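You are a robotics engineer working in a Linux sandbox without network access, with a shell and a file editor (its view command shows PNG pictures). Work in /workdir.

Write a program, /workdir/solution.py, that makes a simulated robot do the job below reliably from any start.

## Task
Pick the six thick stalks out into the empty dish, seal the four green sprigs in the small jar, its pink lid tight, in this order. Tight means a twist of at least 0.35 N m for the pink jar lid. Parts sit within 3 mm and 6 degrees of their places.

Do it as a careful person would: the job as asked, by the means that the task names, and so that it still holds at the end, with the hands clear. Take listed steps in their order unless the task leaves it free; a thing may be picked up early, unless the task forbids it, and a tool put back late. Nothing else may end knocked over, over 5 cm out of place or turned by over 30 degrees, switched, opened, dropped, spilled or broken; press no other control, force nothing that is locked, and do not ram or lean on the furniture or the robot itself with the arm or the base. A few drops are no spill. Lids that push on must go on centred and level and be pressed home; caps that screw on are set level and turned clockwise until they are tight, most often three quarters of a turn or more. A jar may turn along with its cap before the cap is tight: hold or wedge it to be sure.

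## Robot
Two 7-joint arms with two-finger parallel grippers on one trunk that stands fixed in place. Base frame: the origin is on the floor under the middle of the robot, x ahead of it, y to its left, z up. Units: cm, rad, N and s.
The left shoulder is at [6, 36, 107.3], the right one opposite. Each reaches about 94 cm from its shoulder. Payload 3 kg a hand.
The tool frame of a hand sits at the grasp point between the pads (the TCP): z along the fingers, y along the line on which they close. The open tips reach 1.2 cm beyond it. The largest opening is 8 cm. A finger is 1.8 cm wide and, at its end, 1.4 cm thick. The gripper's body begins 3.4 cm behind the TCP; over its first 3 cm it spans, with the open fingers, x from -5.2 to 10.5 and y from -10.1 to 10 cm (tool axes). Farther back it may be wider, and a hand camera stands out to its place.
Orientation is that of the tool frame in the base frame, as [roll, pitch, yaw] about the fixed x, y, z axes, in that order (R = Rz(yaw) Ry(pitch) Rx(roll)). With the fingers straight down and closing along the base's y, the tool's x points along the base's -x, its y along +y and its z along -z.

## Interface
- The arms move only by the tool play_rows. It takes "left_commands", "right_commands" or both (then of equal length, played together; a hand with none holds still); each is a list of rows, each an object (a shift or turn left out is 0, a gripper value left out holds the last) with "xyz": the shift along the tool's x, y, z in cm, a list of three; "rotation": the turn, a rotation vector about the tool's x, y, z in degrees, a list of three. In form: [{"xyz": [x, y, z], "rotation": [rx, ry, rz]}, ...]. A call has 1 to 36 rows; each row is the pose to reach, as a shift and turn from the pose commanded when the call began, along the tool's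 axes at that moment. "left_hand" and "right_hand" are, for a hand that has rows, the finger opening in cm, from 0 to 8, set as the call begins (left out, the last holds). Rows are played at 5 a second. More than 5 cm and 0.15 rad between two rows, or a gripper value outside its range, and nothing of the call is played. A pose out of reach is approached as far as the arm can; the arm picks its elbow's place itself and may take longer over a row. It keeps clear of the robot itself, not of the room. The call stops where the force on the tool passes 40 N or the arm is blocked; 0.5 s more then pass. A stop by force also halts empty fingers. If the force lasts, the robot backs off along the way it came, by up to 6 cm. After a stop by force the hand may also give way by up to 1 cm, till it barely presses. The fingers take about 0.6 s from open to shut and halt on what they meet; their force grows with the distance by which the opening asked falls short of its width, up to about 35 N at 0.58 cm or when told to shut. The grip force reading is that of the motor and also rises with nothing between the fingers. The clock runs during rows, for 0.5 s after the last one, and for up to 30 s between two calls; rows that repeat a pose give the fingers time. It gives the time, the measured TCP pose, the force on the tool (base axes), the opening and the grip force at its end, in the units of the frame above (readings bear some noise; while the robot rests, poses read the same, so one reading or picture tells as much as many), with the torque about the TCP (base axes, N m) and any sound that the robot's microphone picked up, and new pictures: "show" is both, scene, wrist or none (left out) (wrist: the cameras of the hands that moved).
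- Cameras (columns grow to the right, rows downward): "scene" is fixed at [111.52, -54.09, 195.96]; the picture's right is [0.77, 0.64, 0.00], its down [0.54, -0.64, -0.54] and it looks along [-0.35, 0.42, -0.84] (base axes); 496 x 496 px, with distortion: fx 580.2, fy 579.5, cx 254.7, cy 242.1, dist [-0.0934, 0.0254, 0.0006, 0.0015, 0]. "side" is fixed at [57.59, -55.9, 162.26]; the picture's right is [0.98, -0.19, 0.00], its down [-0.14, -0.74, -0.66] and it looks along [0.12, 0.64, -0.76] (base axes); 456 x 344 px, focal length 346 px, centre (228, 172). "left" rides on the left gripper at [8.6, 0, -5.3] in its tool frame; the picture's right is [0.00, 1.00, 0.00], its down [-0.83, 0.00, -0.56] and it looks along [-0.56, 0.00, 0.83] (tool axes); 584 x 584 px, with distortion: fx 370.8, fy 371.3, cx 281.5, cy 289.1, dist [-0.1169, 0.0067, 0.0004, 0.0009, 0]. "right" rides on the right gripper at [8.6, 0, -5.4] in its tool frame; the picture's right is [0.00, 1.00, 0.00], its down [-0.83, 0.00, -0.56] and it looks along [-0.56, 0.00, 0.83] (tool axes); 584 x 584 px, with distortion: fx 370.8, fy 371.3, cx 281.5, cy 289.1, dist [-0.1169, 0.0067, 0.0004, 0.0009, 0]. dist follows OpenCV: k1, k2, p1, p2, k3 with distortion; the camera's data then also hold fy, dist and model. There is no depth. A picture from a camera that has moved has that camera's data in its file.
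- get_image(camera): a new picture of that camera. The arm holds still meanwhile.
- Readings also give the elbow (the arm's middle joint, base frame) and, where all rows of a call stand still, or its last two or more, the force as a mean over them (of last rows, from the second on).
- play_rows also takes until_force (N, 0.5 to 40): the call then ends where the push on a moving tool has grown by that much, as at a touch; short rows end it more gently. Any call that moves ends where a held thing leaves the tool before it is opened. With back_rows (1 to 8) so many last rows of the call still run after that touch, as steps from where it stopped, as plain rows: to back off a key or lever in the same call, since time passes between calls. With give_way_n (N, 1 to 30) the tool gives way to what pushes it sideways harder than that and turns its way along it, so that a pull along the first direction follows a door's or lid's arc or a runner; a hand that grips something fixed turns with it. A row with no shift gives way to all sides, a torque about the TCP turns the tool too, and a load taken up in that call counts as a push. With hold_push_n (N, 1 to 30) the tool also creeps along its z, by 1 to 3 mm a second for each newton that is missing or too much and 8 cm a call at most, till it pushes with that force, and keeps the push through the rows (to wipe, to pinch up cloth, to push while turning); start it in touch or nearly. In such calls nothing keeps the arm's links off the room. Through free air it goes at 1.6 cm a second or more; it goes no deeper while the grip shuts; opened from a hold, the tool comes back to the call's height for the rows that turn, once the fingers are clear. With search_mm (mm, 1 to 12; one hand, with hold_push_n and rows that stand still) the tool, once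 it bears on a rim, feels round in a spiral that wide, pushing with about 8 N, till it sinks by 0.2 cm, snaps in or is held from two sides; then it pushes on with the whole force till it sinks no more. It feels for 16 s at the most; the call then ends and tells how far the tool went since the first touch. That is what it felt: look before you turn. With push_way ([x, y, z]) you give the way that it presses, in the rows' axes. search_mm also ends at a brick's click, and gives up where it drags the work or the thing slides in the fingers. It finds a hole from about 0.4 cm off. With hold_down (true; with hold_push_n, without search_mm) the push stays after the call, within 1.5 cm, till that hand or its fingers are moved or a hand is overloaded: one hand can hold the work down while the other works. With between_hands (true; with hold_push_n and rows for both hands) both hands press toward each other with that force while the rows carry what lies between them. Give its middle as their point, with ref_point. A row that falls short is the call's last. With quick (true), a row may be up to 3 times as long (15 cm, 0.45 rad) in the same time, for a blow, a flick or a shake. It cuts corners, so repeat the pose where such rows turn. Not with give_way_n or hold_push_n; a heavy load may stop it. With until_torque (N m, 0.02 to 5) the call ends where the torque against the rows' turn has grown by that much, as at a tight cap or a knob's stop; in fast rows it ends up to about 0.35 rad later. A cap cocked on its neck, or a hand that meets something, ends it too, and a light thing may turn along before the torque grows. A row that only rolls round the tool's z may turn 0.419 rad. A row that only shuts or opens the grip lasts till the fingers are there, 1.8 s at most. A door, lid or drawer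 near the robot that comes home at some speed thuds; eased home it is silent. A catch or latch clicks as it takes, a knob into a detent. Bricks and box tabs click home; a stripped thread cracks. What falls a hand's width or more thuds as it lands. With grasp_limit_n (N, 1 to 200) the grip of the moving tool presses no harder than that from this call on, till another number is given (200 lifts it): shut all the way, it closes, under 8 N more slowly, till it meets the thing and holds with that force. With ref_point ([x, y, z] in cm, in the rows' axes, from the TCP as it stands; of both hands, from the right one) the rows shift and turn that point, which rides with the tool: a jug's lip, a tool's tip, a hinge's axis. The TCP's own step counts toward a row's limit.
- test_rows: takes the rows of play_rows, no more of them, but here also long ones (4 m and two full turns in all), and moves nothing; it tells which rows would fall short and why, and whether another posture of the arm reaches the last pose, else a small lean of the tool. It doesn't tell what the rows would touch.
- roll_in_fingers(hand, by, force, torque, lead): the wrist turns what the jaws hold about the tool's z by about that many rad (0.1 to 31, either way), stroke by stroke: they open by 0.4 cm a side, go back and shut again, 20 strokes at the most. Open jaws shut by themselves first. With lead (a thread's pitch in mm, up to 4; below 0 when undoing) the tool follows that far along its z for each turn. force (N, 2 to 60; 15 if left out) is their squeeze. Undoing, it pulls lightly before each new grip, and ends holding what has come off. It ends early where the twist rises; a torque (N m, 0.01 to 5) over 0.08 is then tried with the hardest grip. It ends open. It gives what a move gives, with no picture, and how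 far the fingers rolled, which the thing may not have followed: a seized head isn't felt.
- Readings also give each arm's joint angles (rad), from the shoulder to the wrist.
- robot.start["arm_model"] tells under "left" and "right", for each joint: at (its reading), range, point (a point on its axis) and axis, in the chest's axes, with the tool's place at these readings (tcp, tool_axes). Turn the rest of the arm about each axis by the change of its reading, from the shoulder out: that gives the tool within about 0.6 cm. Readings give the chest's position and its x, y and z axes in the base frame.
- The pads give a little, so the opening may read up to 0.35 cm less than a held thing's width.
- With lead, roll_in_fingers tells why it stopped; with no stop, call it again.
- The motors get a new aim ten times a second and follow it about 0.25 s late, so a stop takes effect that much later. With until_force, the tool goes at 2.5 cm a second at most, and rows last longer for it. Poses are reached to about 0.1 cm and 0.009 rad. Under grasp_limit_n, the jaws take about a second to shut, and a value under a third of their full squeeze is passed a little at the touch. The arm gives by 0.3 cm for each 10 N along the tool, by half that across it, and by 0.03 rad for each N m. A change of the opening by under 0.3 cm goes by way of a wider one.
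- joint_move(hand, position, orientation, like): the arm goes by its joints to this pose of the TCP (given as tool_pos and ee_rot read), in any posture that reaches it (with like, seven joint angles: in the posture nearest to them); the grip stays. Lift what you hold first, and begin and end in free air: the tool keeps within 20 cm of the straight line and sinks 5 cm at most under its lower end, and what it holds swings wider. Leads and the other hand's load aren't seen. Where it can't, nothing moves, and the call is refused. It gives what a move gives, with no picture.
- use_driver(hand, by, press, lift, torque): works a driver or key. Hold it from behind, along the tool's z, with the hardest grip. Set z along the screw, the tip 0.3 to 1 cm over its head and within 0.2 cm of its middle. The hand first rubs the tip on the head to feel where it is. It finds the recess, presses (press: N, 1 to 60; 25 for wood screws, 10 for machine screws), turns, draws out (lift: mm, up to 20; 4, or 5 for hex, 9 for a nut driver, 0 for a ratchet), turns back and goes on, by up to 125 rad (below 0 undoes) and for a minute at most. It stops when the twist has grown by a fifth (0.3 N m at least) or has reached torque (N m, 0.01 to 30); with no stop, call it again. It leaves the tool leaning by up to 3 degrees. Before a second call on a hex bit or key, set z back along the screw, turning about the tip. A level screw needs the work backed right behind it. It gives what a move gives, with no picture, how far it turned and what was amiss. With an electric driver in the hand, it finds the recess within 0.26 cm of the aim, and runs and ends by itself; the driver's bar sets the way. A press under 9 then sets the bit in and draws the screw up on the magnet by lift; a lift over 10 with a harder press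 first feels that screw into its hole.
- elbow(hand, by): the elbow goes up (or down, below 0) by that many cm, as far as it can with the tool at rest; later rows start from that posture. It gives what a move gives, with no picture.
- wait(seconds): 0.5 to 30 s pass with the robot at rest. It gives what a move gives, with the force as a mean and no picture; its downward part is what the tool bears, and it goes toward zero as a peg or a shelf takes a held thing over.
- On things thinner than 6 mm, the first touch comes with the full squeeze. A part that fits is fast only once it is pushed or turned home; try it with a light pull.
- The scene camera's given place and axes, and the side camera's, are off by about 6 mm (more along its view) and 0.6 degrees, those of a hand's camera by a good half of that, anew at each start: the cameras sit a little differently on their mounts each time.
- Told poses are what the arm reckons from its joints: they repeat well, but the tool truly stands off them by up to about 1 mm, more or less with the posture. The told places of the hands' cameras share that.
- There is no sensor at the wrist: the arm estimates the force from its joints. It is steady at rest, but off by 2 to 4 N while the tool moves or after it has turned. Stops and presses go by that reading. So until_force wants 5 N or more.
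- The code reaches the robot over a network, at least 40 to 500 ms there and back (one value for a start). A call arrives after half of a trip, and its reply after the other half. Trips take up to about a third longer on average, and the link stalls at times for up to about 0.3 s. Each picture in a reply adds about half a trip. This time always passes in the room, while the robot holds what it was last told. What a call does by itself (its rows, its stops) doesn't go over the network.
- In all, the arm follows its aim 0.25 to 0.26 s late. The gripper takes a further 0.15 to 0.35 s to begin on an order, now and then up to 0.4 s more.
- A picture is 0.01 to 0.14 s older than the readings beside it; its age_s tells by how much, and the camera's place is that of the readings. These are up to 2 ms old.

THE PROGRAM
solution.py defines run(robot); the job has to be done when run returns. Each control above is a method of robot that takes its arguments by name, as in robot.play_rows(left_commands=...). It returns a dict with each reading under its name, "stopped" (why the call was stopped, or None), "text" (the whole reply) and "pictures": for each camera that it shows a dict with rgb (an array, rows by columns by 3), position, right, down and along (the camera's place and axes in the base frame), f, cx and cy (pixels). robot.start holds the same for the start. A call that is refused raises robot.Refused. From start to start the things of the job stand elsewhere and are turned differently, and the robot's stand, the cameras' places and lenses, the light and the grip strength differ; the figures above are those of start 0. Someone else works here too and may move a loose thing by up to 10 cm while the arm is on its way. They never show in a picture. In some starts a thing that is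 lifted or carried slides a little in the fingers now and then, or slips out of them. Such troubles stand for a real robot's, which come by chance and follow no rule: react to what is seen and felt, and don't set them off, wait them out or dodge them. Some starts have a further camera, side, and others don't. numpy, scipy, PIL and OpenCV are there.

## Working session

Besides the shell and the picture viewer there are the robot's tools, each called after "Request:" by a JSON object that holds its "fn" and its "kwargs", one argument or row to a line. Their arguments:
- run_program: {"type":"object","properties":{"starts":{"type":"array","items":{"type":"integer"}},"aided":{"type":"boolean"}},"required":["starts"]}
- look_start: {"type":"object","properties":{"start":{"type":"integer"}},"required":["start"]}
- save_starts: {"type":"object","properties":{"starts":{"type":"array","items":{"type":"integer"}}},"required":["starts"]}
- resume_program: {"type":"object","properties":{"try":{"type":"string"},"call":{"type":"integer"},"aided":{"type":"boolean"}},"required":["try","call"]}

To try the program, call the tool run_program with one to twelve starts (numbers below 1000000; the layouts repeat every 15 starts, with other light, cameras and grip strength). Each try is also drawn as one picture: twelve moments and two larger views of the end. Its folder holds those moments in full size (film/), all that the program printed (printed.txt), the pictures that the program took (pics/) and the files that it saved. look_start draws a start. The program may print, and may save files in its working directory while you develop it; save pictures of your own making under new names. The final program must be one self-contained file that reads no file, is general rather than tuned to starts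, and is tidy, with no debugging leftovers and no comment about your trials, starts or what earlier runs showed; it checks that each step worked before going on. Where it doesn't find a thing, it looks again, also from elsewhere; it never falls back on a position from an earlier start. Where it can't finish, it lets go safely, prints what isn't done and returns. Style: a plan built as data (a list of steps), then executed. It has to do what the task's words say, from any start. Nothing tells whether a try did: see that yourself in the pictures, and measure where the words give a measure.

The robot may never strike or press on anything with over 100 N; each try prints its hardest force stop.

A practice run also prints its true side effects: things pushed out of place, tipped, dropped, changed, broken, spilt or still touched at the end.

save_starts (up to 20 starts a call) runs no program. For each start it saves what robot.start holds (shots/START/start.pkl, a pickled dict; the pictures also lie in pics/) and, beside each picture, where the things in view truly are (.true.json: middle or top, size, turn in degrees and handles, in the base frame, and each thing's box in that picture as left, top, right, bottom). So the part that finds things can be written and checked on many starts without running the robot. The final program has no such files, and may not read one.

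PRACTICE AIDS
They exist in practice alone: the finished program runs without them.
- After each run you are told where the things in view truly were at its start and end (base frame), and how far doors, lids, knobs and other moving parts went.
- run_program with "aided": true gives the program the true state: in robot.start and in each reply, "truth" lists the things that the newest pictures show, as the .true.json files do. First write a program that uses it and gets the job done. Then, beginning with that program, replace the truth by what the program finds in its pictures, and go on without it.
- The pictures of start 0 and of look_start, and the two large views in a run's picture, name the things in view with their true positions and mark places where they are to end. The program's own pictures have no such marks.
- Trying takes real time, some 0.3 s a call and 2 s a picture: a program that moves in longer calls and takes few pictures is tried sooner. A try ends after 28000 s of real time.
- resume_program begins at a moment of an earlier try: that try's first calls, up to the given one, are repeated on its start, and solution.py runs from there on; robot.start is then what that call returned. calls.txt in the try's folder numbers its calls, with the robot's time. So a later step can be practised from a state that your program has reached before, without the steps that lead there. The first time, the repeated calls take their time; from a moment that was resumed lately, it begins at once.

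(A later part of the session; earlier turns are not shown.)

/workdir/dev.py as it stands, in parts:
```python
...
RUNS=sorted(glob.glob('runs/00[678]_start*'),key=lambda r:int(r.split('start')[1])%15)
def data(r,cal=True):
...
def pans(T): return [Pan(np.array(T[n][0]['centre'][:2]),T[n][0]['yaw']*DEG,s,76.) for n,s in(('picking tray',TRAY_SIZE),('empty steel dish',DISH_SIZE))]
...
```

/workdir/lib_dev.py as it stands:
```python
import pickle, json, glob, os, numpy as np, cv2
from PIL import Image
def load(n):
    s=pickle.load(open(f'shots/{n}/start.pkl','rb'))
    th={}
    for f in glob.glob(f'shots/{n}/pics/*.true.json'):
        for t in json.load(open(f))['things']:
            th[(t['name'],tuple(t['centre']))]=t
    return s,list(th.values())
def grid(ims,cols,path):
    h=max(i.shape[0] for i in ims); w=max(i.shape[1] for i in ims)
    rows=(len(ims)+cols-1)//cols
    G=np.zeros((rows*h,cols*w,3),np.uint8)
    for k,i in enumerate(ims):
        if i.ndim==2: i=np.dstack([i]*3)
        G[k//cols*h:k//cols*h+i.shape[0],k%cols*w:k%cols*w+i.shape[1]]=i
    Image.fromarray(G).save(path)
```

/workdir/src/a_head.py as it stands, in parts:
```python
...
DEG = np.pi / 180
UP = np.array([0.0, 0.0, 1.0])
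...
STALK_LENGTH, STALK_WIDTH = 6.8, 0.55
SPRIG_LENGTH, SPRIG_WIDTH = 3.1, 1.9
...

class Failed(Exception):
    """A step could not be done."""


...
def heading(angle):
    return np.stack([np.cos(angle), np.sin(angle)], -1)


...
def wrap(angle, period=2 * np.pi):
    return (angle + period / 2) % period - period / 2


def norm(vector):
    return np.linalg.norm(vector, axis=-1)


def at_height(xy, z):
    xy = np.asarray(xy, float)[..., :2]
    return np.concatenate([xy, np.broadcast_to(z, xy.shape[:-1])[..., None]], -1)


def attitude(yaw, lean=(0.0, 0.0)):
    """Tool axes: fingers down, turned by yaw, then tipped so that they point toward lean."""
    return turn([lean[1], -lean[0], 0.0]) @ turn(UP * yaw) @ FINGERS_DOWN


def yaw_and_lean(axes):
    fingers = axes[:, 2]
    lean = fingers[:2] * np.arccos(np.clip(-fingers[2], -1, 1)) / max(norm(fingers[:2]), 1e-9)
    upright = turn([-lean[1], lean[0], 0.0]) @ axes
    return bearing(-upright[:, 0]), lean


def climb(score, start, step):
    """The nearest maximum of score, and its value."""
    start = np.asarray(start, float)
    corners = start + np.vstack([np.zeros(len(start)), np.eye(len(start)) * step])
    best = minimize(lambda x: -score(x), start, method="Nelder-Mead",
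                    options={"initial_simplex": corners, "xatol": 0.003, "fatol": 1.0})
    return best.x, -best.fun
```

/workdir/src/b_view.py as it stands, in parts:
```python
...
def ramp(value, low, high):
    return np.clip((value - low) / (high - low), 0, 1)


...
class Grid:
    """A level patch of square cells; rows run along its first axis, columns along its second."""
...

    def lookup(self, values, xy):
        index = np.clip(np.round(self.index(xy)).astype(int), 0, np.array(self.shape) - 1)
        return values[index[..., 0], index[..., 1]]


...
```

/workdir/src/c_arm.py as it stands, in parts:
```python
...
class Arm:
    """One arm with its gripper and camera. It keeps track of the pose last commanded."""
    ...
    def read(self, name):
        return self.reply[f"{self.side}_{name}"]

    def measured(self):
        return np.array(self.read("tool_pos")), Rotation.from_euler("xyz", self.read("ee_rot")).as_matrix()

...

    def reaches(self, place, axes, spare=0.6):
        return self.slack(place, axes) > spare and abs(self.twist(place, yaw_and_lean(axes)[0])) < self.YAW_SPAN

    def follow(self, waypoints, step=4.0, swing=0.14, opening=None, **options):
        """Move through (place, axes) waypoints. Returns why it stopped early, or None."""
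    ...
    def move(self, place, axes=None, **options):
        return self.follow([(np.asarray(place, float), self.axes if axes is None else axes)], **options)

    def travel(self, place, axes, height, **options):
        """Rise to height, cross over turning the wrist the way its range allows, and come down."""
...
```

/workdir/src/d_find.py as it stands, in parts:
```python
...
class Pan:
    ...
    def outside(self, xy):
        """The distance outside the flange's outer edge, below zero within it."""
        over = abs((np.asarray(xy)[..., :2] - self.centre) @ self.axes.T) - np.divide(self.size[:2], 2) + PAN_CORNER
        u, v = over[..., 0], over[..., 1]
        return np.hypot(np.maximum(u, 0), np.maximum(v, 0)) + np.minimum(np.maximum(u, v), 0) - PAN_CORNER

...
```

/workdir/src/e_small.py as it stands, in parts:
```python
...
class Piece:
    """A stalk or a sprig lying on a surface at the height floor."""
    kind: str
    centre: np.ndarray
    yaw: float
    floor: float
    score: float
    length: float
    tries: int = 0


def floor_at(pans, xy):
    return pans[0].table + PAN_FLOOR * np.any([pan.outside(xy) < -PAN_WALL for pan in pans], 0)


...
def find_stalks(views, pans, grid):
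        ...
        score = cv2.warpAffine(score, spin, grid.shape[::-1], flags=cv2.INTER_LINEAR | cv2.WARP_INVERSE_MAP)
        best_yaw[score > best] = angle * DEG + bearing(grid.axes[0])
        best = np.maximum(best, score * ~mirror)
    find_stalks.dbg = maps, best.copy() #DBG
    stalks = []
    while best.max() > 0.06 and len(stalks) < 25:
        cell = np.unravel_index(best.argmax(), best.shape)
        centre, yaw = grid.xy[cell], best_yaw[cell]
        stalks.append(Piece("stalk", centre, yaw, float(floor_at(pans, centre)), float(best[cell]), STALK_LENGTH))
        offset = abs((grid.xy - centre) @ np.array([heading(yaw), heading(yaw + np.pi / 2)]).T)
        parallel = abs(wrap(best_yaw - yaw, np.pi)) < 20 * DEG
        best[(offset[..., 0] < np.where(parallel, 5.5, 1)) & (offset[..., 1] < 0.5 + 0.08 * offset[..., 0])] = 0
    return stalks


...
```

View /workdir/v/a.png

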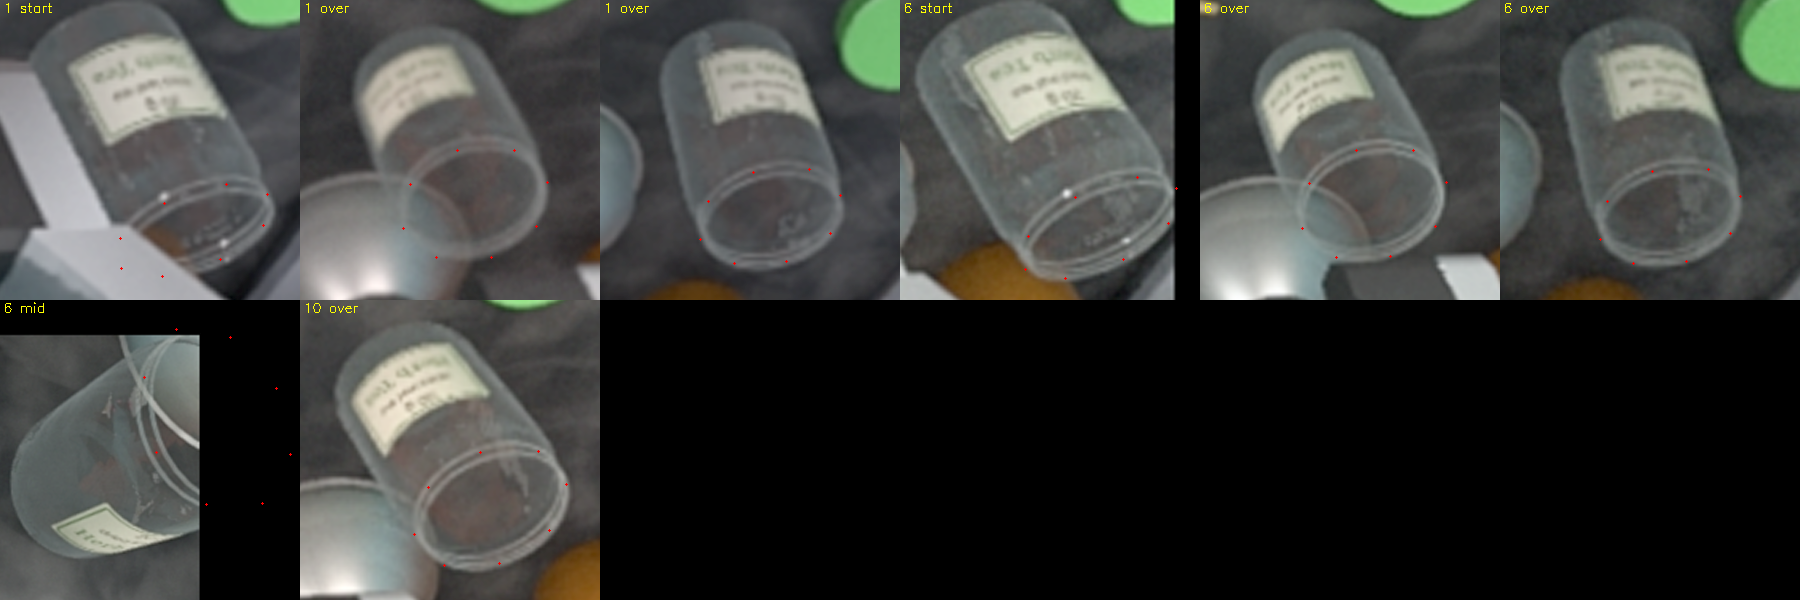

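```bash
cd /workdir && cat > src/f_grasp.py <<'EOF'


# ---------------------------------------------------------------- planning grasps

def wire(corners, spacing):
    """Points along the closed line through the corners."""
    corners = np.array(corners, float)
    return np.concatenate([np.linspace(a, b, int(norm(b - a) / spacing) + 1, endpoint=False)
                           for a, b in zip(corners, np.roll(corners, -1, 0))])


def gripper_points(opening):
    profile = [(0, 1.2), (1.4, 1.2), (1.4, -0.6), (2.65, -2.4), (2.65, -3.4), (0, -3.4)]
    fingers = [wire([(x, side * (opening / 2 + y), z) for y, z in profile], 0.6)
               for x in (-0.95, 0.95) for side in (-1, 1)]
    body = [wire([(back, -half, z), (front, -half, z), (front, half, z), (back, half, z)], 0.3 * -z - 0.3)
            for back, front, half, z in BODY_SECTIONS]
    return np.float32(np.concatenate(fingers + body))


class Obstacles:
    """The tops of all that stands around a place, widened by each of the MARGINS."""

    MARGINS = [(0.2, 0.03, np.inf), (0.4, 0.08, 1.2), (0.8, 0.12, 0.5), (1.6, 0.8, 0.3)]

    def __init__(self, grid, tops, table):
        self.grid, self.table, self.layers = grid, table, []
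        for beside, above, cost in self.MARGINS:
            disc = np.uint8(norm(Grid((0, 0), beside, grid.cell).xy) < beside + 0.03)
            self.layers.append((cv2.dilate(np.float32(tops), disc) + above, cost))

    def cost(self, places, axes, opening, held=None):
        """For each pose of the tool, how tight it is; infinite where the gripper or the held points collide."""
        own = gripper_points(opening)
        points = np.float32(places[:, None] + own @ axes.swapaxes(1, 2))
        total = np.where((points[:, own[:, 2] < -3, 2] < self.table + 1).any(1), np.inf, 0.0)
        if held is not None:
            points = np.concatenate([points, held], 1)
        cells = self.grid.cells(points)
        for tops, cost in self.layers:
            total[(points[..., 2] < tops[cells]).any(1)] += cost
        return total


@dataclass
class Grasp:
    """A pose of the tool with its tips on the floor, and the ends of the piece in tool axes once it is held."""
    arm: Arm
    place: np.ndarray
    axes: np.ndarray
    opening: float
    ends: np.ndarray
    cost: float


def bites(piece):
    """Ways to take a piece: (shift along it, skew of the fingers, opening, cost). A skewed piece swivels."""
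    stalk = piece.kind == "stalk"
    for skew, shift, play in itertools.product(np.array([0, -15, 15, -30, 30, -45, 45, -60, 60]) * DEG,
                                               np.arange(-3, 4) * 0.85 if stalk else [-0.5, 0, 0.5], (0.3, 0.55)):
        if stalk:
            span = (STALK_WIDTH + 2 * play) / np.cos(skew) + 1.9 * abs(np.tan(skew))
        else:
            span = SPRIG_WIDTH + 2 * play + (SPRIG_LENGTH - SPRIG_WIDTH) * abs(np.sin(skew)) + 0.3
        yield shift, skew, span, 2 * skew ** 2 + abs(shift) * (0.1 if stalk else 1.0) + 0.3 * (play < 0.5)
    play = min(0.55, (8 - piece.length) / 2)
    yield 0.0, np.pi / 2, piece.length + 2 * play, 2.4 - 2 * play if stalk else 0.8


def plan_grasps(piece, obstacles, arms):
    """For each arm that can take the piece, its best grasp."""
    stalk = piece.kind == "stalk"
    thick = STALK_WIDTH if stalk else SPRIG_WIDTH
    flip, pitch, roll = np.array(list(itertools.product(
        (0, 180), (0, -6, 6, -12, 12, -18, 18, -25, 25, -32, 32), (0, -4, 4) if stalk else (0, -7, 7, -14, 14)))).T
    tilts = Rotation.from_euler("ZYX", np.c_[flip, pitch, roll], degrees=True).as_matrix()
    pad = np.array(list(itertools.product(np.linspace(-0.9, 0.9, 19), [0], np.linspace(-0.6, 1.2, 19))))
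    best = {}
    for shift, skew, opening, cost in bites(piece):
        endwise = skew == np.pi / 2
        axes = attitude(piece.yaw + skew) @ tilts
        pads = pad @ axes.swapaxes(1, 2)
        biting = abs(pads[..., 2] - pads[..., 2].min(1, keepdims=True) - 0.4 * thick) < 0.12
        spot = piece.centre + shift * heading(piece.yaw)
        lowest = (gripper_points(opening) @ axes[:, 2].T).min(0)
        places = at_height(spot - (pads[..., :2] * biting[..., None]).sum(1) / biting.sum(1)[:, None],
                           piece.floor - lowest)
        way = heading(piece.yaw + skew * (not endwise))
        held = at_height(spot + (np.linspace(-0.5, 0.5, 7)[:, None] * piece.length - shift) * way,
                         piece.floor + thick / 2)
        sole = np.array(list(itertools.product((-1.1, 0, 1.1), np.linspace(-1, 1, 14) * (opening / 2 + 1.4), [1.2])))
        cost = (cost + (pitch / (15 if endwise and stalk else 26)) ** 2 + (roll / (6 if stalk else 16)) ** 2
                + 3 * piece.litter(places[:, None] + sole @ axes.swapaxes(1, 2)).mean(1)
                + obstacles.cost(places, axes, opening, np.tile(held[1:-1], (len(axes), 1, 1))))
        for arm in arms:
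            total = cost + arm.strain(places, axes)
            k = total.argmin()
            if total[k] < (best[arm].cost if arm in best else np.inf):
                best[arm] = Grasp(arm, places[k], axes[k], opening, (held[[0, -1]] - places[k]) @ axes[k], total[k])
                best[arm].dbg = "%s sh%.1f sk%d p%d r%d w%.1f c%.1f" % (arm.side[0], shift, round(skew / DEG), pitch[k], roll[k], opening, total[k]) #DBG
    return list(best.values())
EOF
python - <<'EOF'
s=open('src/a_head.py').read()
s=s.replace("""

class Failed""","""# Outlines of the gripper's body across the tool's z: (least x, greatest x, half of y, z).
BODY_SECTIONS = [(-2.0, 2.0, 10.1, -3.4), (-2.5, 2.5, 10.1, -4.6), (-5.2, 10.5, 2.1, -4.6), (-3.1, 3.1, 10.3, -6.5),
                 (-5.2, 10.5, 2.1, -8.2), (-3.1, 3.1, 10.3, -10.0), (-5.0, 5.0, 5.0, -11.0)]


class Failed""",1)
open('src/a_head.py','w').write(s)
s=open('src/b_view.py').read()
s=s.replace("""    def lookup(self, values, xy):
        index = np.clip(np.round(self.index(xy)).astype(int), 0, np.array(self.shape) - 1)
        return values[index[..., 0], index[..., 1]]
""","""    def cells(self, xy):
        index = np.clip(np.round(self.index(xy)).astype(int), 0, np.array(self.shape) - 1)
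        return index[..., 0], index[..., 1]
""")
open('src/b_view.py','w').write(s)
s=open('src/c_arm.py').read()
s=s.replace("""    def reaches(self, place, axes, spare=0.6):
        return self.slack(place, axes) > spare and abs(self.twist(place, yaw_and_lean(axes)[0])) < self.YAW_SPAN
""","""    def strain(self, place, axes):
        \"\"\"A cost for poses near the limits of the arm; infinite beyond them.\"\"\"
        slack, twist = self.slack(place, axes), abs(self.twist(place, yaw_and_lean(axes)[0])) / self.YAW_SPAN
        return np.where((slack > 0.3) & (twist < 1), 0.6 * ramp(slack, 2, 0.3) + 0.3 * twist ** 4, np.inf)
""")
open('src/c_arm.py','w').write(s)
s=open('src/a_head.py').read()
a=s.index("def yaw_and_lean"); b=s.index("def climb")
s=s[:a]+'''def yaw_and_lean(axes):
    yaw = np.arctan2(-axes[..., 1, 0] - axes[..., 0, 1], axes[..., 1, 1] - axes[..., 0, 0])
    return yaw, axes[..., :2, 2] / np.sinc(np.arccos(np.clip(-axes[..., 2:, 2], -1, 1)) / np.pi)


'''+s[b:]
open('src/a_head.py','w').write(s)
s=open('src/e_small.py').read()
s=s.replace("""    tries: int = 0
""","""    leaves: tuple = None

    def distance(self, xy):
        \"\"\"The distance from the piece's axis.\"\"\"
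        offset = abs((xy[..., :2] - self.centre) @ np.array([heading(self.yaw), heading(self.yaw + np.pi / 2)]).T)
        return np.hypot(np.maximum(offset[..., 0] - self.length / 2, 0), offset[..., 1])

    def litter(self, xy):
        \"\"\"How surely leaves lie at these places near the piece.\"\"\"
        if self.leaves is None:
            return np.zeros(xy.shape[:-1])
        grid, share = self.leaves
        return share[grid.cells(xy)] * (self.distance(xy) > 0.4)
""")
s=s.replace("float(best[cell]), STALK_LENGTH))","float(best[cell]), STALK_LENGTH,\n                            (grid, maps[..., 0])))")
open('src/e_small.py','w').write(s)
EOF
cat > t7.py <<'EOF'
from dev import *
print(yaw_and_lean(attitude(2.5,(.3,-.2))))
class R: pass
for i in range(15):
    V,T,M=data(RUNS[i],False); P=pans(T); r=R(); r.start=load(i)[0]; arms=[Arm(r,s) for s in('left','right')]
    pcs=[Piece(k,np.array(t['centre'][:2]),t['yaw']*DEG,float(floor_at(P,t['centre'])),1,t['size'][0]) for k,n in(('stalk','thick stalk'),('sprig','green sprig')) for t in T[n]]
    print('L',i)
    for p in pcs:
      for usejar in (1,0):
        t0=time.time()
        g=Grid(p.centre,22,.1); H=np.zeros(g.shape)
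        for pan in P: H=np.maximum(H,pan.top*(abs(pan.outside(g.xy)+1.1)<1.1))
        for n,rad in(('sample jar',3.3*usejar),('open packing jar',4.3),('pink jar lid',3),('small screw lid',3.8)):
            t=T[n][0]; H=np.maximum(H,t['foot_top_z'][1]*(norm(g.xy-t['centre'][:2])<rad))
        for n in('tea scoop','tongs'):
            t=T[n][0]; y=t['yaw']*DEG; H=np.maximum(H,t['foot_top_z'][1]*(abs((g.xy-t['centre'][:2])@np.array([heading(y),heading(y+np.pi/2)]).T)<np.array(t['size'][:2])/2).all(-1))
        for q in pcs:
            if q is not p and (q.kind=='sprig' or p.kind=='stalk'): w=.55 if q.kind=='stalk' else 1.9; H=np.maximum(H,(q.floor+w)*(q.distance(g.xy)<w/2))
        G=plan_grasps(p,Obstacles(g,H,76.),arms)
        c=min([x.cost for x in G]+[99])
        if c>1.2 or not usejar: print('  ',p.kind,p.centre,'nojar' if not usejar else '',[x.dbg for x in G])
        if c<=1.2 or norm(p.centre-T['sample jar'][0]['centre'][:2])>14: break
print(time.time()-t0)
EOF
python t7.py
```

```text
(np.float64(2.5), array([ 0.3, -0.2]))
L 0
   stalk [ 78.  -12.1]  ['r sh0.0 sk90 p-6 r0 w7.5 c1.8']
   stalk [59.1  4.5]  ['l sh0.0 sk90 p-6 r0 w8.0 c2.1', 'r sh0.0 sk90 p-6 r0 w8.0 c2.1']
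   sprig [84.8 -9.1]  ['r sh0.0 sk60 p-6 r-14 w4.3 c4.1']
L 1
   stalk [54.6  3.2]  []
   stalk [ 69.5 -11.2]  []
   stalk [74.4 26.4]  []
   stalk [74.4 26.4] nojar ['l sh0.0 sk15 p6 r0 w2.2 c0.5']
   sprig [82.3 16.5]  ['l sh0.0 sk30 p0 r0 w3.9 c1.6']
   sprig [67.5 39.8]  ['l sh0.0 sk-30 p-18 r7 w3.9 c1.2']
   sprig [67.5 39.8] nojar ['l sh0.0 sk0 p0 r0 w3.3 c0.0']
L 2
   stalk [42.8 44.1]  ['l sh0.0 sk90 p0 r0 w8.0 c3.4']
   stalk [33.3 44. ]  ['l sh2.5 sk30 p-6 r0 w3.0 c1.7', 'r sh0.0 sk90 p-18 r0 w8.0 c3.4']
   sprig [39.5 51.3]  ['l sh-0.5 sk-60 p6 r7 w3.8 c4.0']
   sprig [39.5 51.3] nojar ['l sh-0.5 sk-60 p6 r7 w3.8 c4.0']
   sprig [52.7 55.5]  ['l sh0.0 sk90 p-6 r0 w4.2 c1.7']
L 3
   stalk [74.6 11.6]  []
   stalk [64.5  0.4]  ['l sh2.5 sk0 p-6 r0 w1.1 c1.4', 'r sh2.5 sk0 p6 r0 w1.1 c1.5']
   stalk [54.5  5.3]  ['l sh0.0 sk90 p-6 r4 w8.0 c2.8', 'r sh0.0 sk90 p-6 r4 w8.0 c2.8']
   sprig [53.6 15.2]  ['l sh0.0 sk90 p-12 r0 w4.2 c1.8', 'r sh0.0 sk90 p12 r0 w4.2 c1.8']
L 4
   stalk [54.3  5.5]  []
   stalk [73.3 -3.4]  ['l sh-2.5 sk0 p0 r0 w1.1 c1.4', 'r sh-2.5 sk0 p0 r0 w1.1 c1.4']
   stalk [76.  37.3]  ['l sh-1.7 sk-30 p-25 r0 w3.0 c1.9']
   stalk [76.  37.3] nojar ['l sh0.0 sk0 p0 r0 w1.7 c0.0']
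   sprig [74.7 13.4]  ['l sh0.0 sk-60 p-6 r0 w4.3 c3.1', 'r sh-0.5 sk-60 p-18 r-7 w4.3 c4.2']
L 5
   stalk [54.6 12.8]  []
   sprig [82.8  1.7]  ['l sh0.0 sk90 p-12 r14 w4.2 c4.0', 'r sh0.0 sk90 p-18 r-7 w4.2 c4.0']
L 6
   stalk [83.3 11.7]  ['l sh0.0 sk-45 p-6 r0 w4.2 c2.0']
   stalk [72.4 -4.6]  ['l sh2.5 sk0 p0 r0 w1.1 c1.4', 'r sh2.5 sk0 p12 r0 w1.7 c1.3']
   sprig [53.8  5.4]  ['l sh0.0 sk90 p6 r0 w4.2 c1.7', 'r sh0.0 sk90 p-6 r0 w4.2 c1.7']
   sprig [53.7 13.2]  ['l sh0.0 sk90 p-6 r7 w4.2 c1.4', 'r sh0.0 sk90 p-6 r7 w4.2 c1.4']
   sprig [81.4  2.6]  ['r sh0.0 sk90 p-12 r-14 w4.2 c4.3']
L 7
   stalk [82.8  1.1]  ['l sh-0.8 sk60 p-12 r4 w6.6 c4.3']
   stalk [60.3  3. ]  ['l sh0.0 sk90 p6 r0 w8.0 c3.6', 'r sh0.0 sk90 p6 r0 w8.0 c3.6']
   sprig [55.   9.3]  []
L 8
   stalk [80.3 -5.4]  ['r sh0.0 sk90 p0 r-4 w7.7 c3.1']
   stalk [74.9  1.8]  []
L 9
   stalk [82.4 -4.8]  ['r sh0.8 sk-45 p12 r4 w4.2 c2.9']
   stalk [73.7 -0.9]  ['l sh-1.7 sk0 p12 r-4 w1.1 c3.2', 'r sh-1.7 sk0 p-12 r4 w1.1 c3.1']
   stalk [53.9 -5.3]  ['l sh0.0 sk90 p-6 r0 w8.0 c1.9', 'r sh0.0 sk90 p-6 r0 w8.0 c1.9']
   stalk [ 63.5 -12.7]  ['l sh0.0 sk90 p6 r0 w8.0 c1.9', 'r sh0.0 sk90 p-6 r0 w8.0 c1.9']
   sprig [82.1  6.9]  ['l sh0.0 sk45 p-6 r7 w4.1 c2.1']
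L 10
   stalk [86.4 12.8]  []
   stalk [59.  7.]  ['l sh0.0 sk90 p0 r0 w8.0 c2.2', 'r sh0.0 sk90 p0 r0 w8.0 c2.2']
   stalk [64.8  8.4]  []
   sprig [86.8 28. ]  ['l sh0.0 sk-30 p-12 r-7 w3.9 c2.2']
L 11
   stalk [82.8  5.5]  ['l sh0.0 sk90 p-12 r4 w7.7 c2.9']
   stalk [ 67.5 -13.1]  ['l sh0.0 sk90 p0 r0 w8.0 c1.9', 'r sh0.0 sk90 p-6 r0 w8.0 c1.6']
   stalk [74.8 10.8]  []
L 12
   stalk [54.8 -5.1]  ['l sh0.0 sk90 p0 r0 w8.0 c3.6', 'r sh0.0 sk90 p0 r0 w8.0 c3.6']
   stalk [54.   5.1]  []
   sprig [82.2 16.4]  ['l sh0.0 sk90 p0 r0 w4.2 c1.8']
   sprig [73.7  3. ]  ['l sh0.0 sk90 p12 r0 w4.2 c1.9', 'r sh0.0 sk90 p-12 r0 w4.2 c1.8']
L 13
   stalk [82.6 14.8]  ['l sh0.0 sk-15 p0 r0 w1.7 c1.8']
   stalk [71.2 -5.6]  ['l sh2.5 sk0 p12 r-4 w1.1 c3.4', 'r sh2.5 sk0 p12 r-4 w1.1 c3.3']
   stalk [54.1  7.1]  []
   sprig [61.8 -1. ]  ['l sh0.0 sk30 p6 r7 w3.4 c1.4', 'r sh0.0 sk30 p-6 r-7 w3.4 c1.4']
   sprig [82.2  6.3]  ['l sh0.0 sk60 p-6 r7 w4.3 c3.2']
L 14
   stalk [78.3 27.8]  []
   stalk [78.3 27.8] nojar ['l sh0.0 sk0 p0 r0 w1.7 c0.0']
   stalk [81.9 16.4]  ['l sh0.0 sk90 p0 r4 w8.0 c2.6']
   stalk [80.5 -1.9]  []
   stalk [82.1  6.9]  ['l sh-0.8 sk-45 p-12 r-4 w4.2 c3.3']
   sprig [54.7 -8.4]  ['l sh0.0 sk90 p0 r0 w4.2 c1.6', 'r sh0.0 sk90 p0 r0 w4.2 c1.6']
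0.3741791248321533
```

```bash
cd /workdir && cat > exp_head.py <<'EOF'

def truth(robot,name,cam='scene'):
    return [t for t in robot.get_image(camera=cam)['truth'] if t['name']==name]
EOF
cat > exp.py <<'EOF'
def run(robot):
    a=Arm(robot,'left'); b=Arm(robot,'right'); b.travel(np.array([38,-46.8,118.]),attitude(0),100)
    def tray():
        t=truth(robot,'picking tray')[0]; return np.array(t['centre'][:2]),t['yaw'],t['tilt']
    c,_,_=tray()
    for yaw,name in((90,'yside'),(0,'xside')):
        for h in (4.0,3.0,2.2,1.4,0.8):
            for where in('out','in'):
                c,y0,_=tray(); edge=c[0]-11.3; z=76+h+1.2; y=c[1]
                x0,x1=(edge-4.5,edge-0.2) if where=='out' else (edge+6,edge+1.6)
                ax=attitude(-yaw*DEG)
                a.travel(np.array([x0,y,z]),ax,84,opening=0); s=a.move([x1,y,z],step=.3); p=a.measured()[0]; f=a.read('ft_force')
                a.move([x0,y,z],step=2)
                c2,y2,t2=tray()
                print(name,where,'tip h',h,'tcp to outer edge %.2f'%abs(p[0]-(c2[0]-11.3)),'moved %.1f'%(c2[0]-c[0]),y2,t2,s,np.round(f,1))
    ax=attitude(0)
    for d in(-1.2,-.7,0,1,1.8,2.2,2.6,3.0,3.4):
        c,y0,_=tray(); x=c[0]-11.3+d
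        a.travel(np.array([x,c[1],82.4]),ax,83); s=a.move([x,c[1],77.0],step=.15,until_force=6)
        print('down at',d,'tip h %.2f'%(a.measured()[0][2]-77.2),np.round(a.read('ft_force'),1),tray())
    a.move(a.place+UP*15)
EOF
cat src/a_head.py src/c_arm.py exp_head.py exp.py > solution.py
```

```text
(no output)
```

Request:
{"fn": "run_program", "kwargs": {
  "starts": [14],
  "aided": true
}}

```text
start 14: the program crashed; ended at 4 s after 2 calls; force stops 0; side effects: none; picture: runs/009_start14/film.png
truly, at the start (base frame, cm): empty steel dish middle [65.6, -22.0, 77.5], turned -91.0 degrees; thick stalk middle [78.3, 27.8, 76.3], turned -77.0 degrees; thick stalk middle [66.3, 4.8, 76.6], turned -35.0 degrees; thick stalk middle [81.9, 16.4, 76.3], turned -95.0 degrees; thick stalk middle [80.5, -1.9, 76.3], turned 94.0 degrees; thick stalk middle [82.1, 6.9, 76.3], turned -117.0 degrees; thick stalk middle [66.1, 38.3, 76.3], turned 41.0 degrees; sample jar middle [73.0, 29.5, 80.4], turned -90.0 degrees; green sprig middle [76.8, 42.0, 76.9], turned -67.0 degrees; green sprig middle [85.4, 34.2, 76.9], turned -162.0 degrees; green sprig middle [54.7, -8.4, 76.9], turned -88.0 degrees; green sprig middle [59.1, 39.7, 76.9], turned -146.0 degrees; pink jar lid middle [62.0, 30.0, 76.8], turned -90.0 degrees; picking tray middle [67.5, 6.0, 78.2], turned 0.0 degrees
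truly, at the end (base frame, cm): empty steel dish middle [65.6, -22.0, 77.5], turned -91.0 degrees; thick stalk middle [78.3, 27.8, 76.3], turned -77.0 degrees; thick stalk middle [66.3, 4.8, 76.6], turned -35.0 degrees; thick stalk middle [81.9, 16.4, 76.3], turned -95.0 degrees; thick stalk middle [80.5, -1.9, 76.3], turned 94.0 degrees; thick stalk middle [82.1, 6.9, 76.3], turned -117.0 degrees; thick stalk middle [66.1, 38.3, 76.3], turned 41.0 degrees; sample jar middle [73.0, 29.5, 80.4], turned -90.0 degrees; green sprig middle [76.8, 42.0, 76.9], turned -67.0 degrees; green sprig middle [85.4, 34.2, 76.9], turned -162.0 degrees; green sprig middle [54.7, -8.4, 76.9], turned -88.0 degrees; green sprig middle [59.1, 39.7, 76.9], turned -146.0 degrees; pink jar lid middle [62.0, 30.0, 76.8], turned -90.0 degrees
Traceback (most recent call last):
  File "solution.py", line 189, in run
    c,_,_=tray()
          ~~~~^^
  File "solution.py", line 188, in tray
    t=truth(robot,'picking tray')[0]; return np.array(t['centre'][:2]),t['yaw'],t['tilt']
      ~~~~~~~~~~~~~~~~~~~~~~~~~~~^^^
IndexError: list index out of range
```

```bash
cd /workdir && cat > exp_head.py <<'EOF'

def truth(robot,name):
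    for cam in ('right','scene','left'):
        t=[t for t in robot.get_image(camera=cam)['truth'] if t['name']==name]
        if t: return t
EOF
sed -i 's/b.travel(np.array(\[38,-46.8,118.\]),attitude(0),100)/b.travel(np.array([68,-24,104.]),attitude(1.5),100)/' exp.py
cat src/a_head.py src/c_arm.py exp_head.py exp.py > solution.py
```

```text
(no output)
```

Request:
{"fn": "run_program", "kwargs": {
  "starts": [14],
  "aided": true
}}

```text
start 14: the program crashed; ended at 5 s after 4 calls; force stops 0; side effects: none; picture: runs/010_start14/film.png
truly, at the start (base frame, cm): empty steel dish middle [65.6, -22.0, 77.5], turned -91.0 degrees; thick stalk middle [78.3, 27.8, 76.3], turned -77.0 degrees; thick stalk middle [66.3, 4.8, 76.6], turned -35.0 degrees; thick stalk middle [81.9, 16.4, 76.3], turned -95.0 degrees; thick stalk middle [80.5, -1.9, 76.3], turned 94.0 degrees; thick stalk middle [82.1, 6.9, 76.3], turned -117.0 degrees; thick stalk middle [66.1, 38.3, 76.3], turned 41.0 degrees; sample jar middle [73.0, 29.5, 80.4], turned -90.0 degrees; green sprig middle [76.8, 42.0, 76.9], turned -67.0 degrees; green sprig middle [85.4, 34.2, 76.9], turned -162.0 degrees; green sprig middle [54.7, -8.4, 76.9], turned -88.0 degrees; green sprig middle [59.1, 39.7, 76.9], turned -146.0 degrees; pink jar lid middle [62.0, 30.0, 76.8], turned -90.0 degrees; picking tray middle [67.5, 6.0, 78.2], turned 0.0 degrees
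truly, at the end (base frame, cm): empty steel dish middle [65.6, -22.0, 77.5], turned -91.0 degrees; thick stalk middle [78.3, 27.8, 76.3], turned -77.0 degrees; thick stalk middle [66.3, 4.8, 76.6], turned -35.0 degrees; thick stalk middle [81.9, 16.4, 76.3], turned -95.0 degrees; thick stalk middle [80.5, -1.9, 76.3], turned 94.0 degrees; thick stalk middle [82.1, 6.9, 76.3], turned -117.0 degrees; thick stalk middle [66.1, 38.3, 76.3], turned 41.0 degrees; sample jar middle [73.0, 29.5, 80.4], turned -90.0 degrees; green sprig middle [76.8, 42.0, 76.9], turned -67.0 degrees; green sprig middle [85.4, 34.2, 76.9], turned -162.0 degrees; green sprig middle [54.7, -8.4, 76.9], turned -88.0 degrees; green sprig middle [59.1, 39.7, 76.9], turned -146.0 degrees; pink jar lid middle [62.0, 30.0, 76.8], turned -90.0 degrees; batch card middle [88.5, -25.0, 76.1], turned -87.0 degrees; teapot middle [81.0, -58.0, 95.7], turned -80.0 degrees; teapot lid middle [81.1, -58.3, 101.4], turned -80.0 degrees
Traceback (most recent call last):
  File "solution.py", line 191, in run
    c,_,_=tray()
          ~~~~^^
  File "solution.py", line 190, in tray
    t=truth(robot,'picking tray')[0]; return np.array(t['centre'][:2]),t['yaw'],t['tilt']
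      ~~~~~~~~~~~~~~~~~~~~~~~~~~~^^^
TypeError: 'NoneType' object is not subscriptable
```

```bash
cd /workdir && ls runs/010_start14/pics; cat runs/010_start14/calls.txt | cut -c1-200; python - <<'EOF'
from dev import *
fs=sorted(glob.glob('runs/010_start14/pics/*.png')); grid([np.array(Image.open(f).convert('RGB')) for f in fs[-3:]],3,'v/a.png')
L=pickle.load(open(RUNS[14]+'/log.pkl','rb'))
print([(l['tag'],any(t['name']=='picking tray' for t in l['truth'])) for l in L])
EOF
```

```text
000_left.json
000_left.png
000_right.json
000_right.png
000_scene.json
000_scene.png
000_side.json
000_side.png
002_right.json
002_right.png
003_scene.json
003_scene.png
004_left.json
004_left.png
1 3.6 s play_rows
2 3.9 s get_image
3 4.5 s get_image
4 5.1 s get_image
[('start', True), ('start', True), ('over', True), ('over', True), ('over', False), ('over', False), ('mid', True), ('mid', True), ('tray', True), ('mid', True), ('mid', True), ('tray', True), ('mid', True), ('mid', True), ('tray', True), ('mid', True), ('mid', True), ('tray', True), ('jar', True), ('jar', True), ('jar', True)]
```

View /workdir/v/a.png

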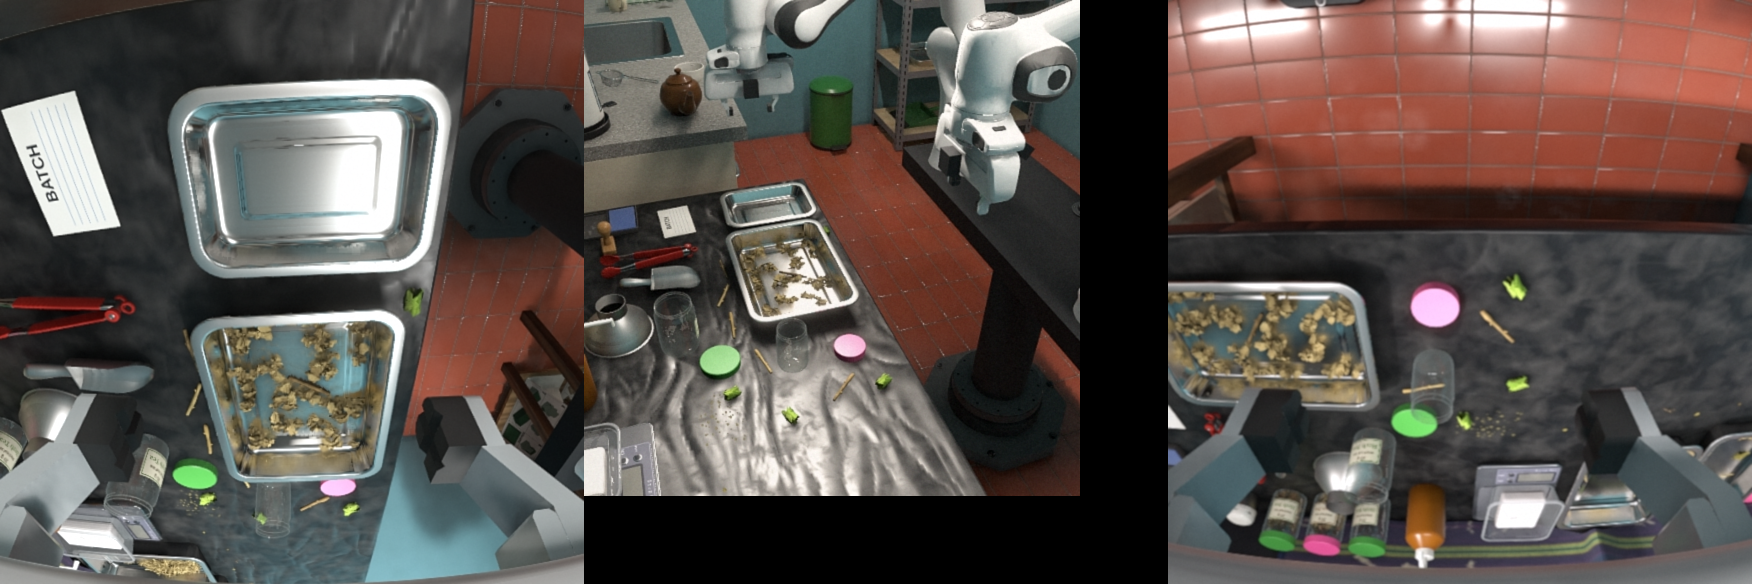

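```bash
cd /workdir && sed -i 's/^    c,_,_=tray()$/    a.travel(np.array([62,6,92.]),attitude(-1.57),100)/; s/\[68,-24,104.\]/[68,-30,104.]/' exp.py
cat src/a_head.py src/c_arm.py exp_head.py exp.py > solution.py
```

```text
(no output)
```

Request:
{"fn": "run_program", "kwargs": {
  "starts": [14],
  "aided": true
}}

```text
start 14: the program ran to its end; ended at 255 s after 141 calls; force stops 0; side effects: none; picture: runs/011_start14/film.png
truly, at the start (base frame, cm): empty steel dish middle [65.6, -22.0, 77.5], turned -91.0 degrees; thick stalk middle [78.3, 27.8, 76.3], turned -77.0 degrees; thick stalk middle [66.3, 4.8, 76.6], turned -35.0 degrees; thick stalk middle [81.9, 16.4, 76.3], turned -95.0 degrees; thick stalk middle [80.5, -1.9, 76.3], turned 94.0 degrees; thick stalk middle [82.1, 6.9, 76.3], turned -117.0 degrees; thick stalk middle [66.1, 38.3, 76.3], turned 41.0 degrees; sample jar middle [73.0, 29.5, 80.4], turned -90.0 degrees; green sprig middle [76.8, 42.0, 76.9], turned -67.0 degrees; green sprig middle [85.4, 34.2, 76.9], turned -162.0 degrees; green sprig middle [54.7, -8.4, 76.9], turned -88.0 degrees; green sprig middle [59.1, 39.7, 76.9], turned -146.0 degrees; pink jar lid middle [62.0, 30.0, 76.8], turned -90.0 degrees; picking tray middle [67.5, 6.0, 78.2], turned 0.0 degrees
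truly, at the end (base frame, cm): empty steel dish middle [65.6, -22.0, 77.5], turned -91.0 degrees; thick stalk middle [78.3, 27.8, 76.3], turned -77.0 degrees; thick stalk middle [64.0, 4.2, 76.6], turned -39.0 degrees; thick stalk middle [81.9, 16.4, 76.3], turned -95.0 degrees; thick stalk middle [80.5, -1.9, 76.3], turned 94.0 degrees; thick stalk middle [82.1, 6.9, 76.3], turned -117.0 degrees; thick stalk middle [66.1, 38.3, 76.3], turned 41.0 degrees; sample jar middle [73.0, 29.5, 80.4], turned -90.0 degrees; green sprig middle [76.8, 42.0, 76.9], turned -67.0 degrees; green sprig middle [85.4, 34.2, 76.9], turned -162.0 degrees; green sprig middle [54.2, -8.6, 76.9], turned -81.0 degrees; green sprig middle [59.1, 39.7, 76.9], turned -146.0 degrees; pink jar lid middle [62.0, 30.0, 76.8], turned -90.0 degrees; picking tray middle [63.9, 5.7, 78.2], turned 0.0 degrees; teapot middle [81.0, -58.0, 95.7], turned -80.0 degrees; teapot lid middle [81.1, -58.3, 101.4], turned -80.0 degrees
yside out tip h 4.0 tcp to outer edge 1.38 moved 1.2 0.0 0 None [0.5 3.9 2.5]
yside in tip h 4.0 tcp to outer edge 2.89 moved -1.2 0.0 0 None [4.6 2.3 3.7]
yside out tip h 3.0 tcp to outer edge 1.36 moved 1.2 0.0 0 None [0.8 3.2 1.2]
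yside in tip h 3.0 tcp to outer edge 3.17 moved -1.5 0.0 0 None [4.2 2.1 3.7]
yside out tip h 2.2 tcp to outer edge 1.80 moved 1.6 -1.0 0 None [0.3 3.  1.8]
yside in tip h 2.2 tcp to outer edge 3.42 moved -1.8 0.0 0 None [5.5 1.9 3.8]
yside out tip h 1.4 tcp to outer edge 2.14 moved 2.0 0.0 0 None [-1.5  3.   4.5]
yside in tip h 1.4 tcp to outer edge 3.61 moved -1.9 0.0 0 None [5.9 3.2 4. ]
yside out tip h 0.8 tcp to outer edge 2.41 moved 2.2 0.0 0 None [-0.9  2.8  1.7]
yside in tip h 0.8 tcp to outer edge 3.93 moved -2.3 0.0 0 None [6.3 3.2 2.2]
xside out tip h 4.0 tcp to outer edge 0.93 moved 0.8 0.0 0 None [-0.2  0.3  1. ]
xside in tip h 4.0 tcp to outer edge 2.59 moved -0.9 0.0 0 None [ 3.  -0.1 -1.7]
xside out tip h 3.0 tcp to outer edge 0.91 moved 0.7 0.0 0 None [-1.2  0.   0.4]
xside in tip h 3.0 tcp to outer edge 2.73 moved -1.1 0.0 0 None [ 2.5 -0.2 -0.3]
xside out tip h 2.2 tcp to outer edge 0.97 moved 0.8 0.0 0 None [-2.5 -1.7 -0.2]
xside in tip h 2.2 tcp to outer edge 2.97 moved -1.3 0.0 0 None [ 3.2 -0.8 -0.4]
xside out tip h 1.4 tcp to outer edge 0.98 moved 0.8 0.0 0 None [-1.3 -1.3 -0.6]
xside in tip h 1.4 tcp to outer edge 3.22 moved -1.6 0.0 0 None [ 2.   0.3 -0.6]
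xside out tip h 0.8 tcp to outer edge 1.10 moved 0.9 0.0 0 None [-1.8  0.6 -0.5]
xside in tip h 0.8 tcp to outer edge 3.41 moved -1.8 0.0 0 None [1.1 0.3 0. ]
down at -1.2 tip h -0.03 [-1.2  0.7  5. ] (array([64.3,  5.7]), 0.0, 0)
down at -0.7 tip h 4.48 [-0.1 -0.1  1.2] (array([64.3,  5.7]), 0.0, 0)
down at 0 tip h 4.48 [ 0.5 -0.5  0.5] (array([64.3,  5.7]), 0.0, 0)
down at 1 tip h 4.47 [0.  0.2 0.5] (array([64.3,  5.7]), 0.0, 0)
down at 1.8 tip h 4.46 [ 0.7 -0.5 -0.2] (array([64.3,  5.7]), 0.0, 0)
down at 2.2 tip h 4.49 [ 0.4 -0.9  1.4] (array([64.3,  5.7]), 0.0, 0)
down at 2.6 tip h 2.87 [ 0.6 -0.4  0.3] (array([64.2,  5.7]), 0.0, 0)
down at 3.0 tip h 1.16 [ 0.6 -0.7 -0.4] (array([64. ,  5.7]), 0.0, 0)
down at 3.4 tip h 0.25 [-3.3  2.1  8.6] (array([64. ,  5.7]), 0.0, 0)
```

```bash
cd /workdir
cat > exp.py <<'EOF'
def run(robot):
    a=Arm(robot,'left')
    allt={tuple(t['centre']):t for t in robot.start['truth']}.values()
    for kind,name,trials in (('stalk','thick stalk',[(0,0,0,0,0),(2.5,0,0,0,0),(0,0,0,12,0),(0,0,0,25,0),(2,0,0,32,0),(0,0,0,-32,0),(0,0,0,0,4),(0,0,0,0,8),(0,0,0,0,12),(0,0,30,0,0),(0,0,45,0,0),(0,0,60,0,0),(2,0,45,12,0),(0,0,60,18,0),(0,0,45,18,4),
               (0,0,90,0,0),(0,.5,90,0,0),(0,.7,90,0,0),(0,0,90,6,0),(0,0,90,12,0),(0,0,90,18,0),(0,0,90,0,2),(0,0,85,0,0),(0,0,75,0,0)]),
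          ('sprig','green sprig',[(0,0,0,0,0),(.6,0,0,0,0),(0,0,0,25,0),(0,0,0,0,14),(0,0,0,0,20),(0,0,30,0,0),(0,0,45,0,0),(0,0,60,0,0),(0,0,75,0,0),(0,0,90,0,0),(0,.5,90,0,0),(0,0,90,18,0),(0,0,90,-18,7),(0,0,60,25,0)])):
        home=np.array([60,52.]) if kind=='stalk' else np.array([72,50.])
        c=min((np.array(t['centre'][:2]) for t in allt if t['name']==name),key=lambda c:norm(c-home))
        for shift,aside,skew,pitch,roll in trials:
            a.travel(at_height(c,90),attitude(0),88,opening=4)
            t=min((t for t in robot.get_image(camera='left')['truth'] if t['name']==name),key=lambda t:norm(np.array(t['centre'][:2])-c))
            print('   lies',np.round(np.array(t['centre'][:2])-c,1),t['yaw'],t['size'])
            c=np.array(t['centre'][:2]); y=t['yaw']*DEG; L=t['size'][0]; s=skew*DEG; th=.55 if kind=='stalk' else 1.9
            ty=wrap(y+s,np.pi)
            ax=attitude(ty)@Rotation.from_euler('YX',[pitch,roll],degrees=True).as_matrix()
            w=min(8,L+1.1) if skew>70 else (1.45/np.cos(s)+1.9*np.tan(s) if kind=='stalk' else 3.3+1.2*np.sin(s))
            pad=np.array(list(itertools.product(np.linspace(-0.9, 0.9, 19), [0], np.linspace(-0.6, 1.2, 19))))@ax.T
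            bite=pad[abs(pad[:,2]-pad[:,2].min()-.4*th)<.12].mean(0)
            low=lambda w:(gripper_points(w)@ax[2]).min()
            p=at_height(c+shift*heading(y)+aside*heading(y+np.pi/2)-bite[:2],76-low(w))
            a.travel(p+UP*.9,ax,84,opening=w); st=a.move(p-UP*.4,step=.1,until_force=6); z=a.measured()[0][2]
            a.move(at_height(p,z+.08)); a.follow([(a.place,a.axes)]*8,opening=0,grasp_limit_n=10); w1=a.width
            a.follow([(a.place+UP*12,ax),(a.place+[0,15,12],ax),(at_height(home,88),ax)]); w2=a.width
            t=min((t for t in robot.get_image(camera='left')['truth'] if t['name']==name),key=lambda t:norm(t['centre']-a.place))
            print(kind,(shift,aside,skew,pitch,roll),'touch %.2f'%(z-p[2]),bool(st),'w',w1,w2,'in tool',np.round((t['centre']-a.place)@ax,1),'yaw %.0f'%(wrap(t['yaw']*DEG-ty,np.pi)/DEG),t['tilt'])
            if w2>.2:
                a.move(at_height(home,z+.3),step=2); a.follow([(a.place,a.axes)]*3,opening=min(8,w2+1)); c=home
            a.move(a.place+UP*6)
EOF
cat src/a_head.py src/b_view.py src/c_arm.py src/f_grasp.py exp.py > solution.py
```

```text
(no output)
```

Request:
{"fn": "run_program", "kwargs": {
  "starts": [3],
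  "aided": true
}}

```text
start 3: the program crashed; ended at 169 s after 88 calls; force stops 0; side effects: none; picture: runs/012_start3/film.png
truly, at the start (base frame, cm): empty steel dish middle [62.0, -18.4, 77.5], turned 2.0 degrees; thick stalk middle [74.6, 11.6, 76.6], turned 108.0 degrees; thick stalk middle [73.2, 20.4, 76.6], turned 113.0 degrees; thick stalk middle [64.5, 0.4, 76.6], turned 167.0 degrees; thick stalk middle [54.5, 5.3, 76.3], turned -87.0 degrees; thick stalk middle [55.0, 43.9, 76.3], turned 37.0 degrees; thick stalk middle [63.5, 11.1, 76.6], turned -127.0 degrees; sample jar middle [76.4, 37.4, 80.4], turned -4.0 degrees; green sprig middle [82.9, 21.3, 76.9], turned -131.0 degrees; green sprig middle [61.3, 47.4, 76.9], turned 130.0 degrees; green sprig middle [69.3, 31.0, 76.9], turned -68.0 degrees; green sprig middle [53.6, 15.2, 76.9], turned -110.0 degrees; pink jar lid middle [62.7, 34.7, 76.8], turned -89.0 degrees; picking tray middle [67.5, 11.0, 78.2], turned 0.0 degrees
truly, at the end (base frame, cm): 
truly, parts that move: scale tare button slides from 0 (shut) to 2 (open) mm: -0 at the start, -0 to -0 on the way, -0 at the end
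   lies [0. 0.] 37.0 [7.2, 0.7, 0.6]
stalk (0, 0, 0, 0, 0) touch 0.03 True w 0.0 0.0 in tool [12.8 -9.5 11.7] yaw 0 0
   lies [ 0.5 -7.2] 37.0 [7.2, 0.7, 0.6]
stalk (2.5, 0, 0, 0, 0) touch 0.03 True w 0.55 0.55 in tool [ 2.4 -0.1  1. ] yaw 0 3
   lies [-1.9 -1.4] 39.0 [7.2, 0.7, 0.6]
stalk (0, 0, 0, 12, 0) touch 0.03 True w 0.55 0.55 in tool [-0.2  0.1  1.2] yaw 0 2
   lies [0. 0.] 39.0 [7.2, 0.7, 0.6]
stalk (0, 0, 0, 25, 0) touch -0.01 True w 0.55 0.58 in tool [-0.5  0.   1.1] yaw 0 1
   lies [0.  0.1] 39.0 [7.2, 0.7, 0.6]
stalk (2, 0, 0, 32, 0) touch -0.02 True w 0.55 0.5 in tool [1.  0.1 2.2] yaw -1 31
   lies [-1.5 -1.4] 38.0 [7.2, 0.7, 0.6]
stalk (0, 0, 0, -32, 0) touch -0.16 True w 0.55 0.55 in tool [0.6 0.  1. ] yaw 0 53
   lies [0. 0.] 38.0 [7.2, 0.7, 0.6]
stalk (0, 0, 0, 0, 4) touch 0.03 True w 0.5 0.5 in tool [-0.  -0.   1.3] yaw 0 86
   lies [-0.1  0.1] 38.0 [7.2, 0.7, 0.6]
stalk (0, 0, 0, 0, 8) touch 0.02 True w 0.55 0.55 in tool [-0.1 -0.   1.1] yaw 0 52
Traceback (most recent call last):
  File "solution.py", line 495, in run
    t=min((t for t in robot.get_image(camera='left')['truth'] if t['name']==name),key=lambda t:norm(np.array(t['centre'][:2])-c))
ValueError: min() iterable argument is empty
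```

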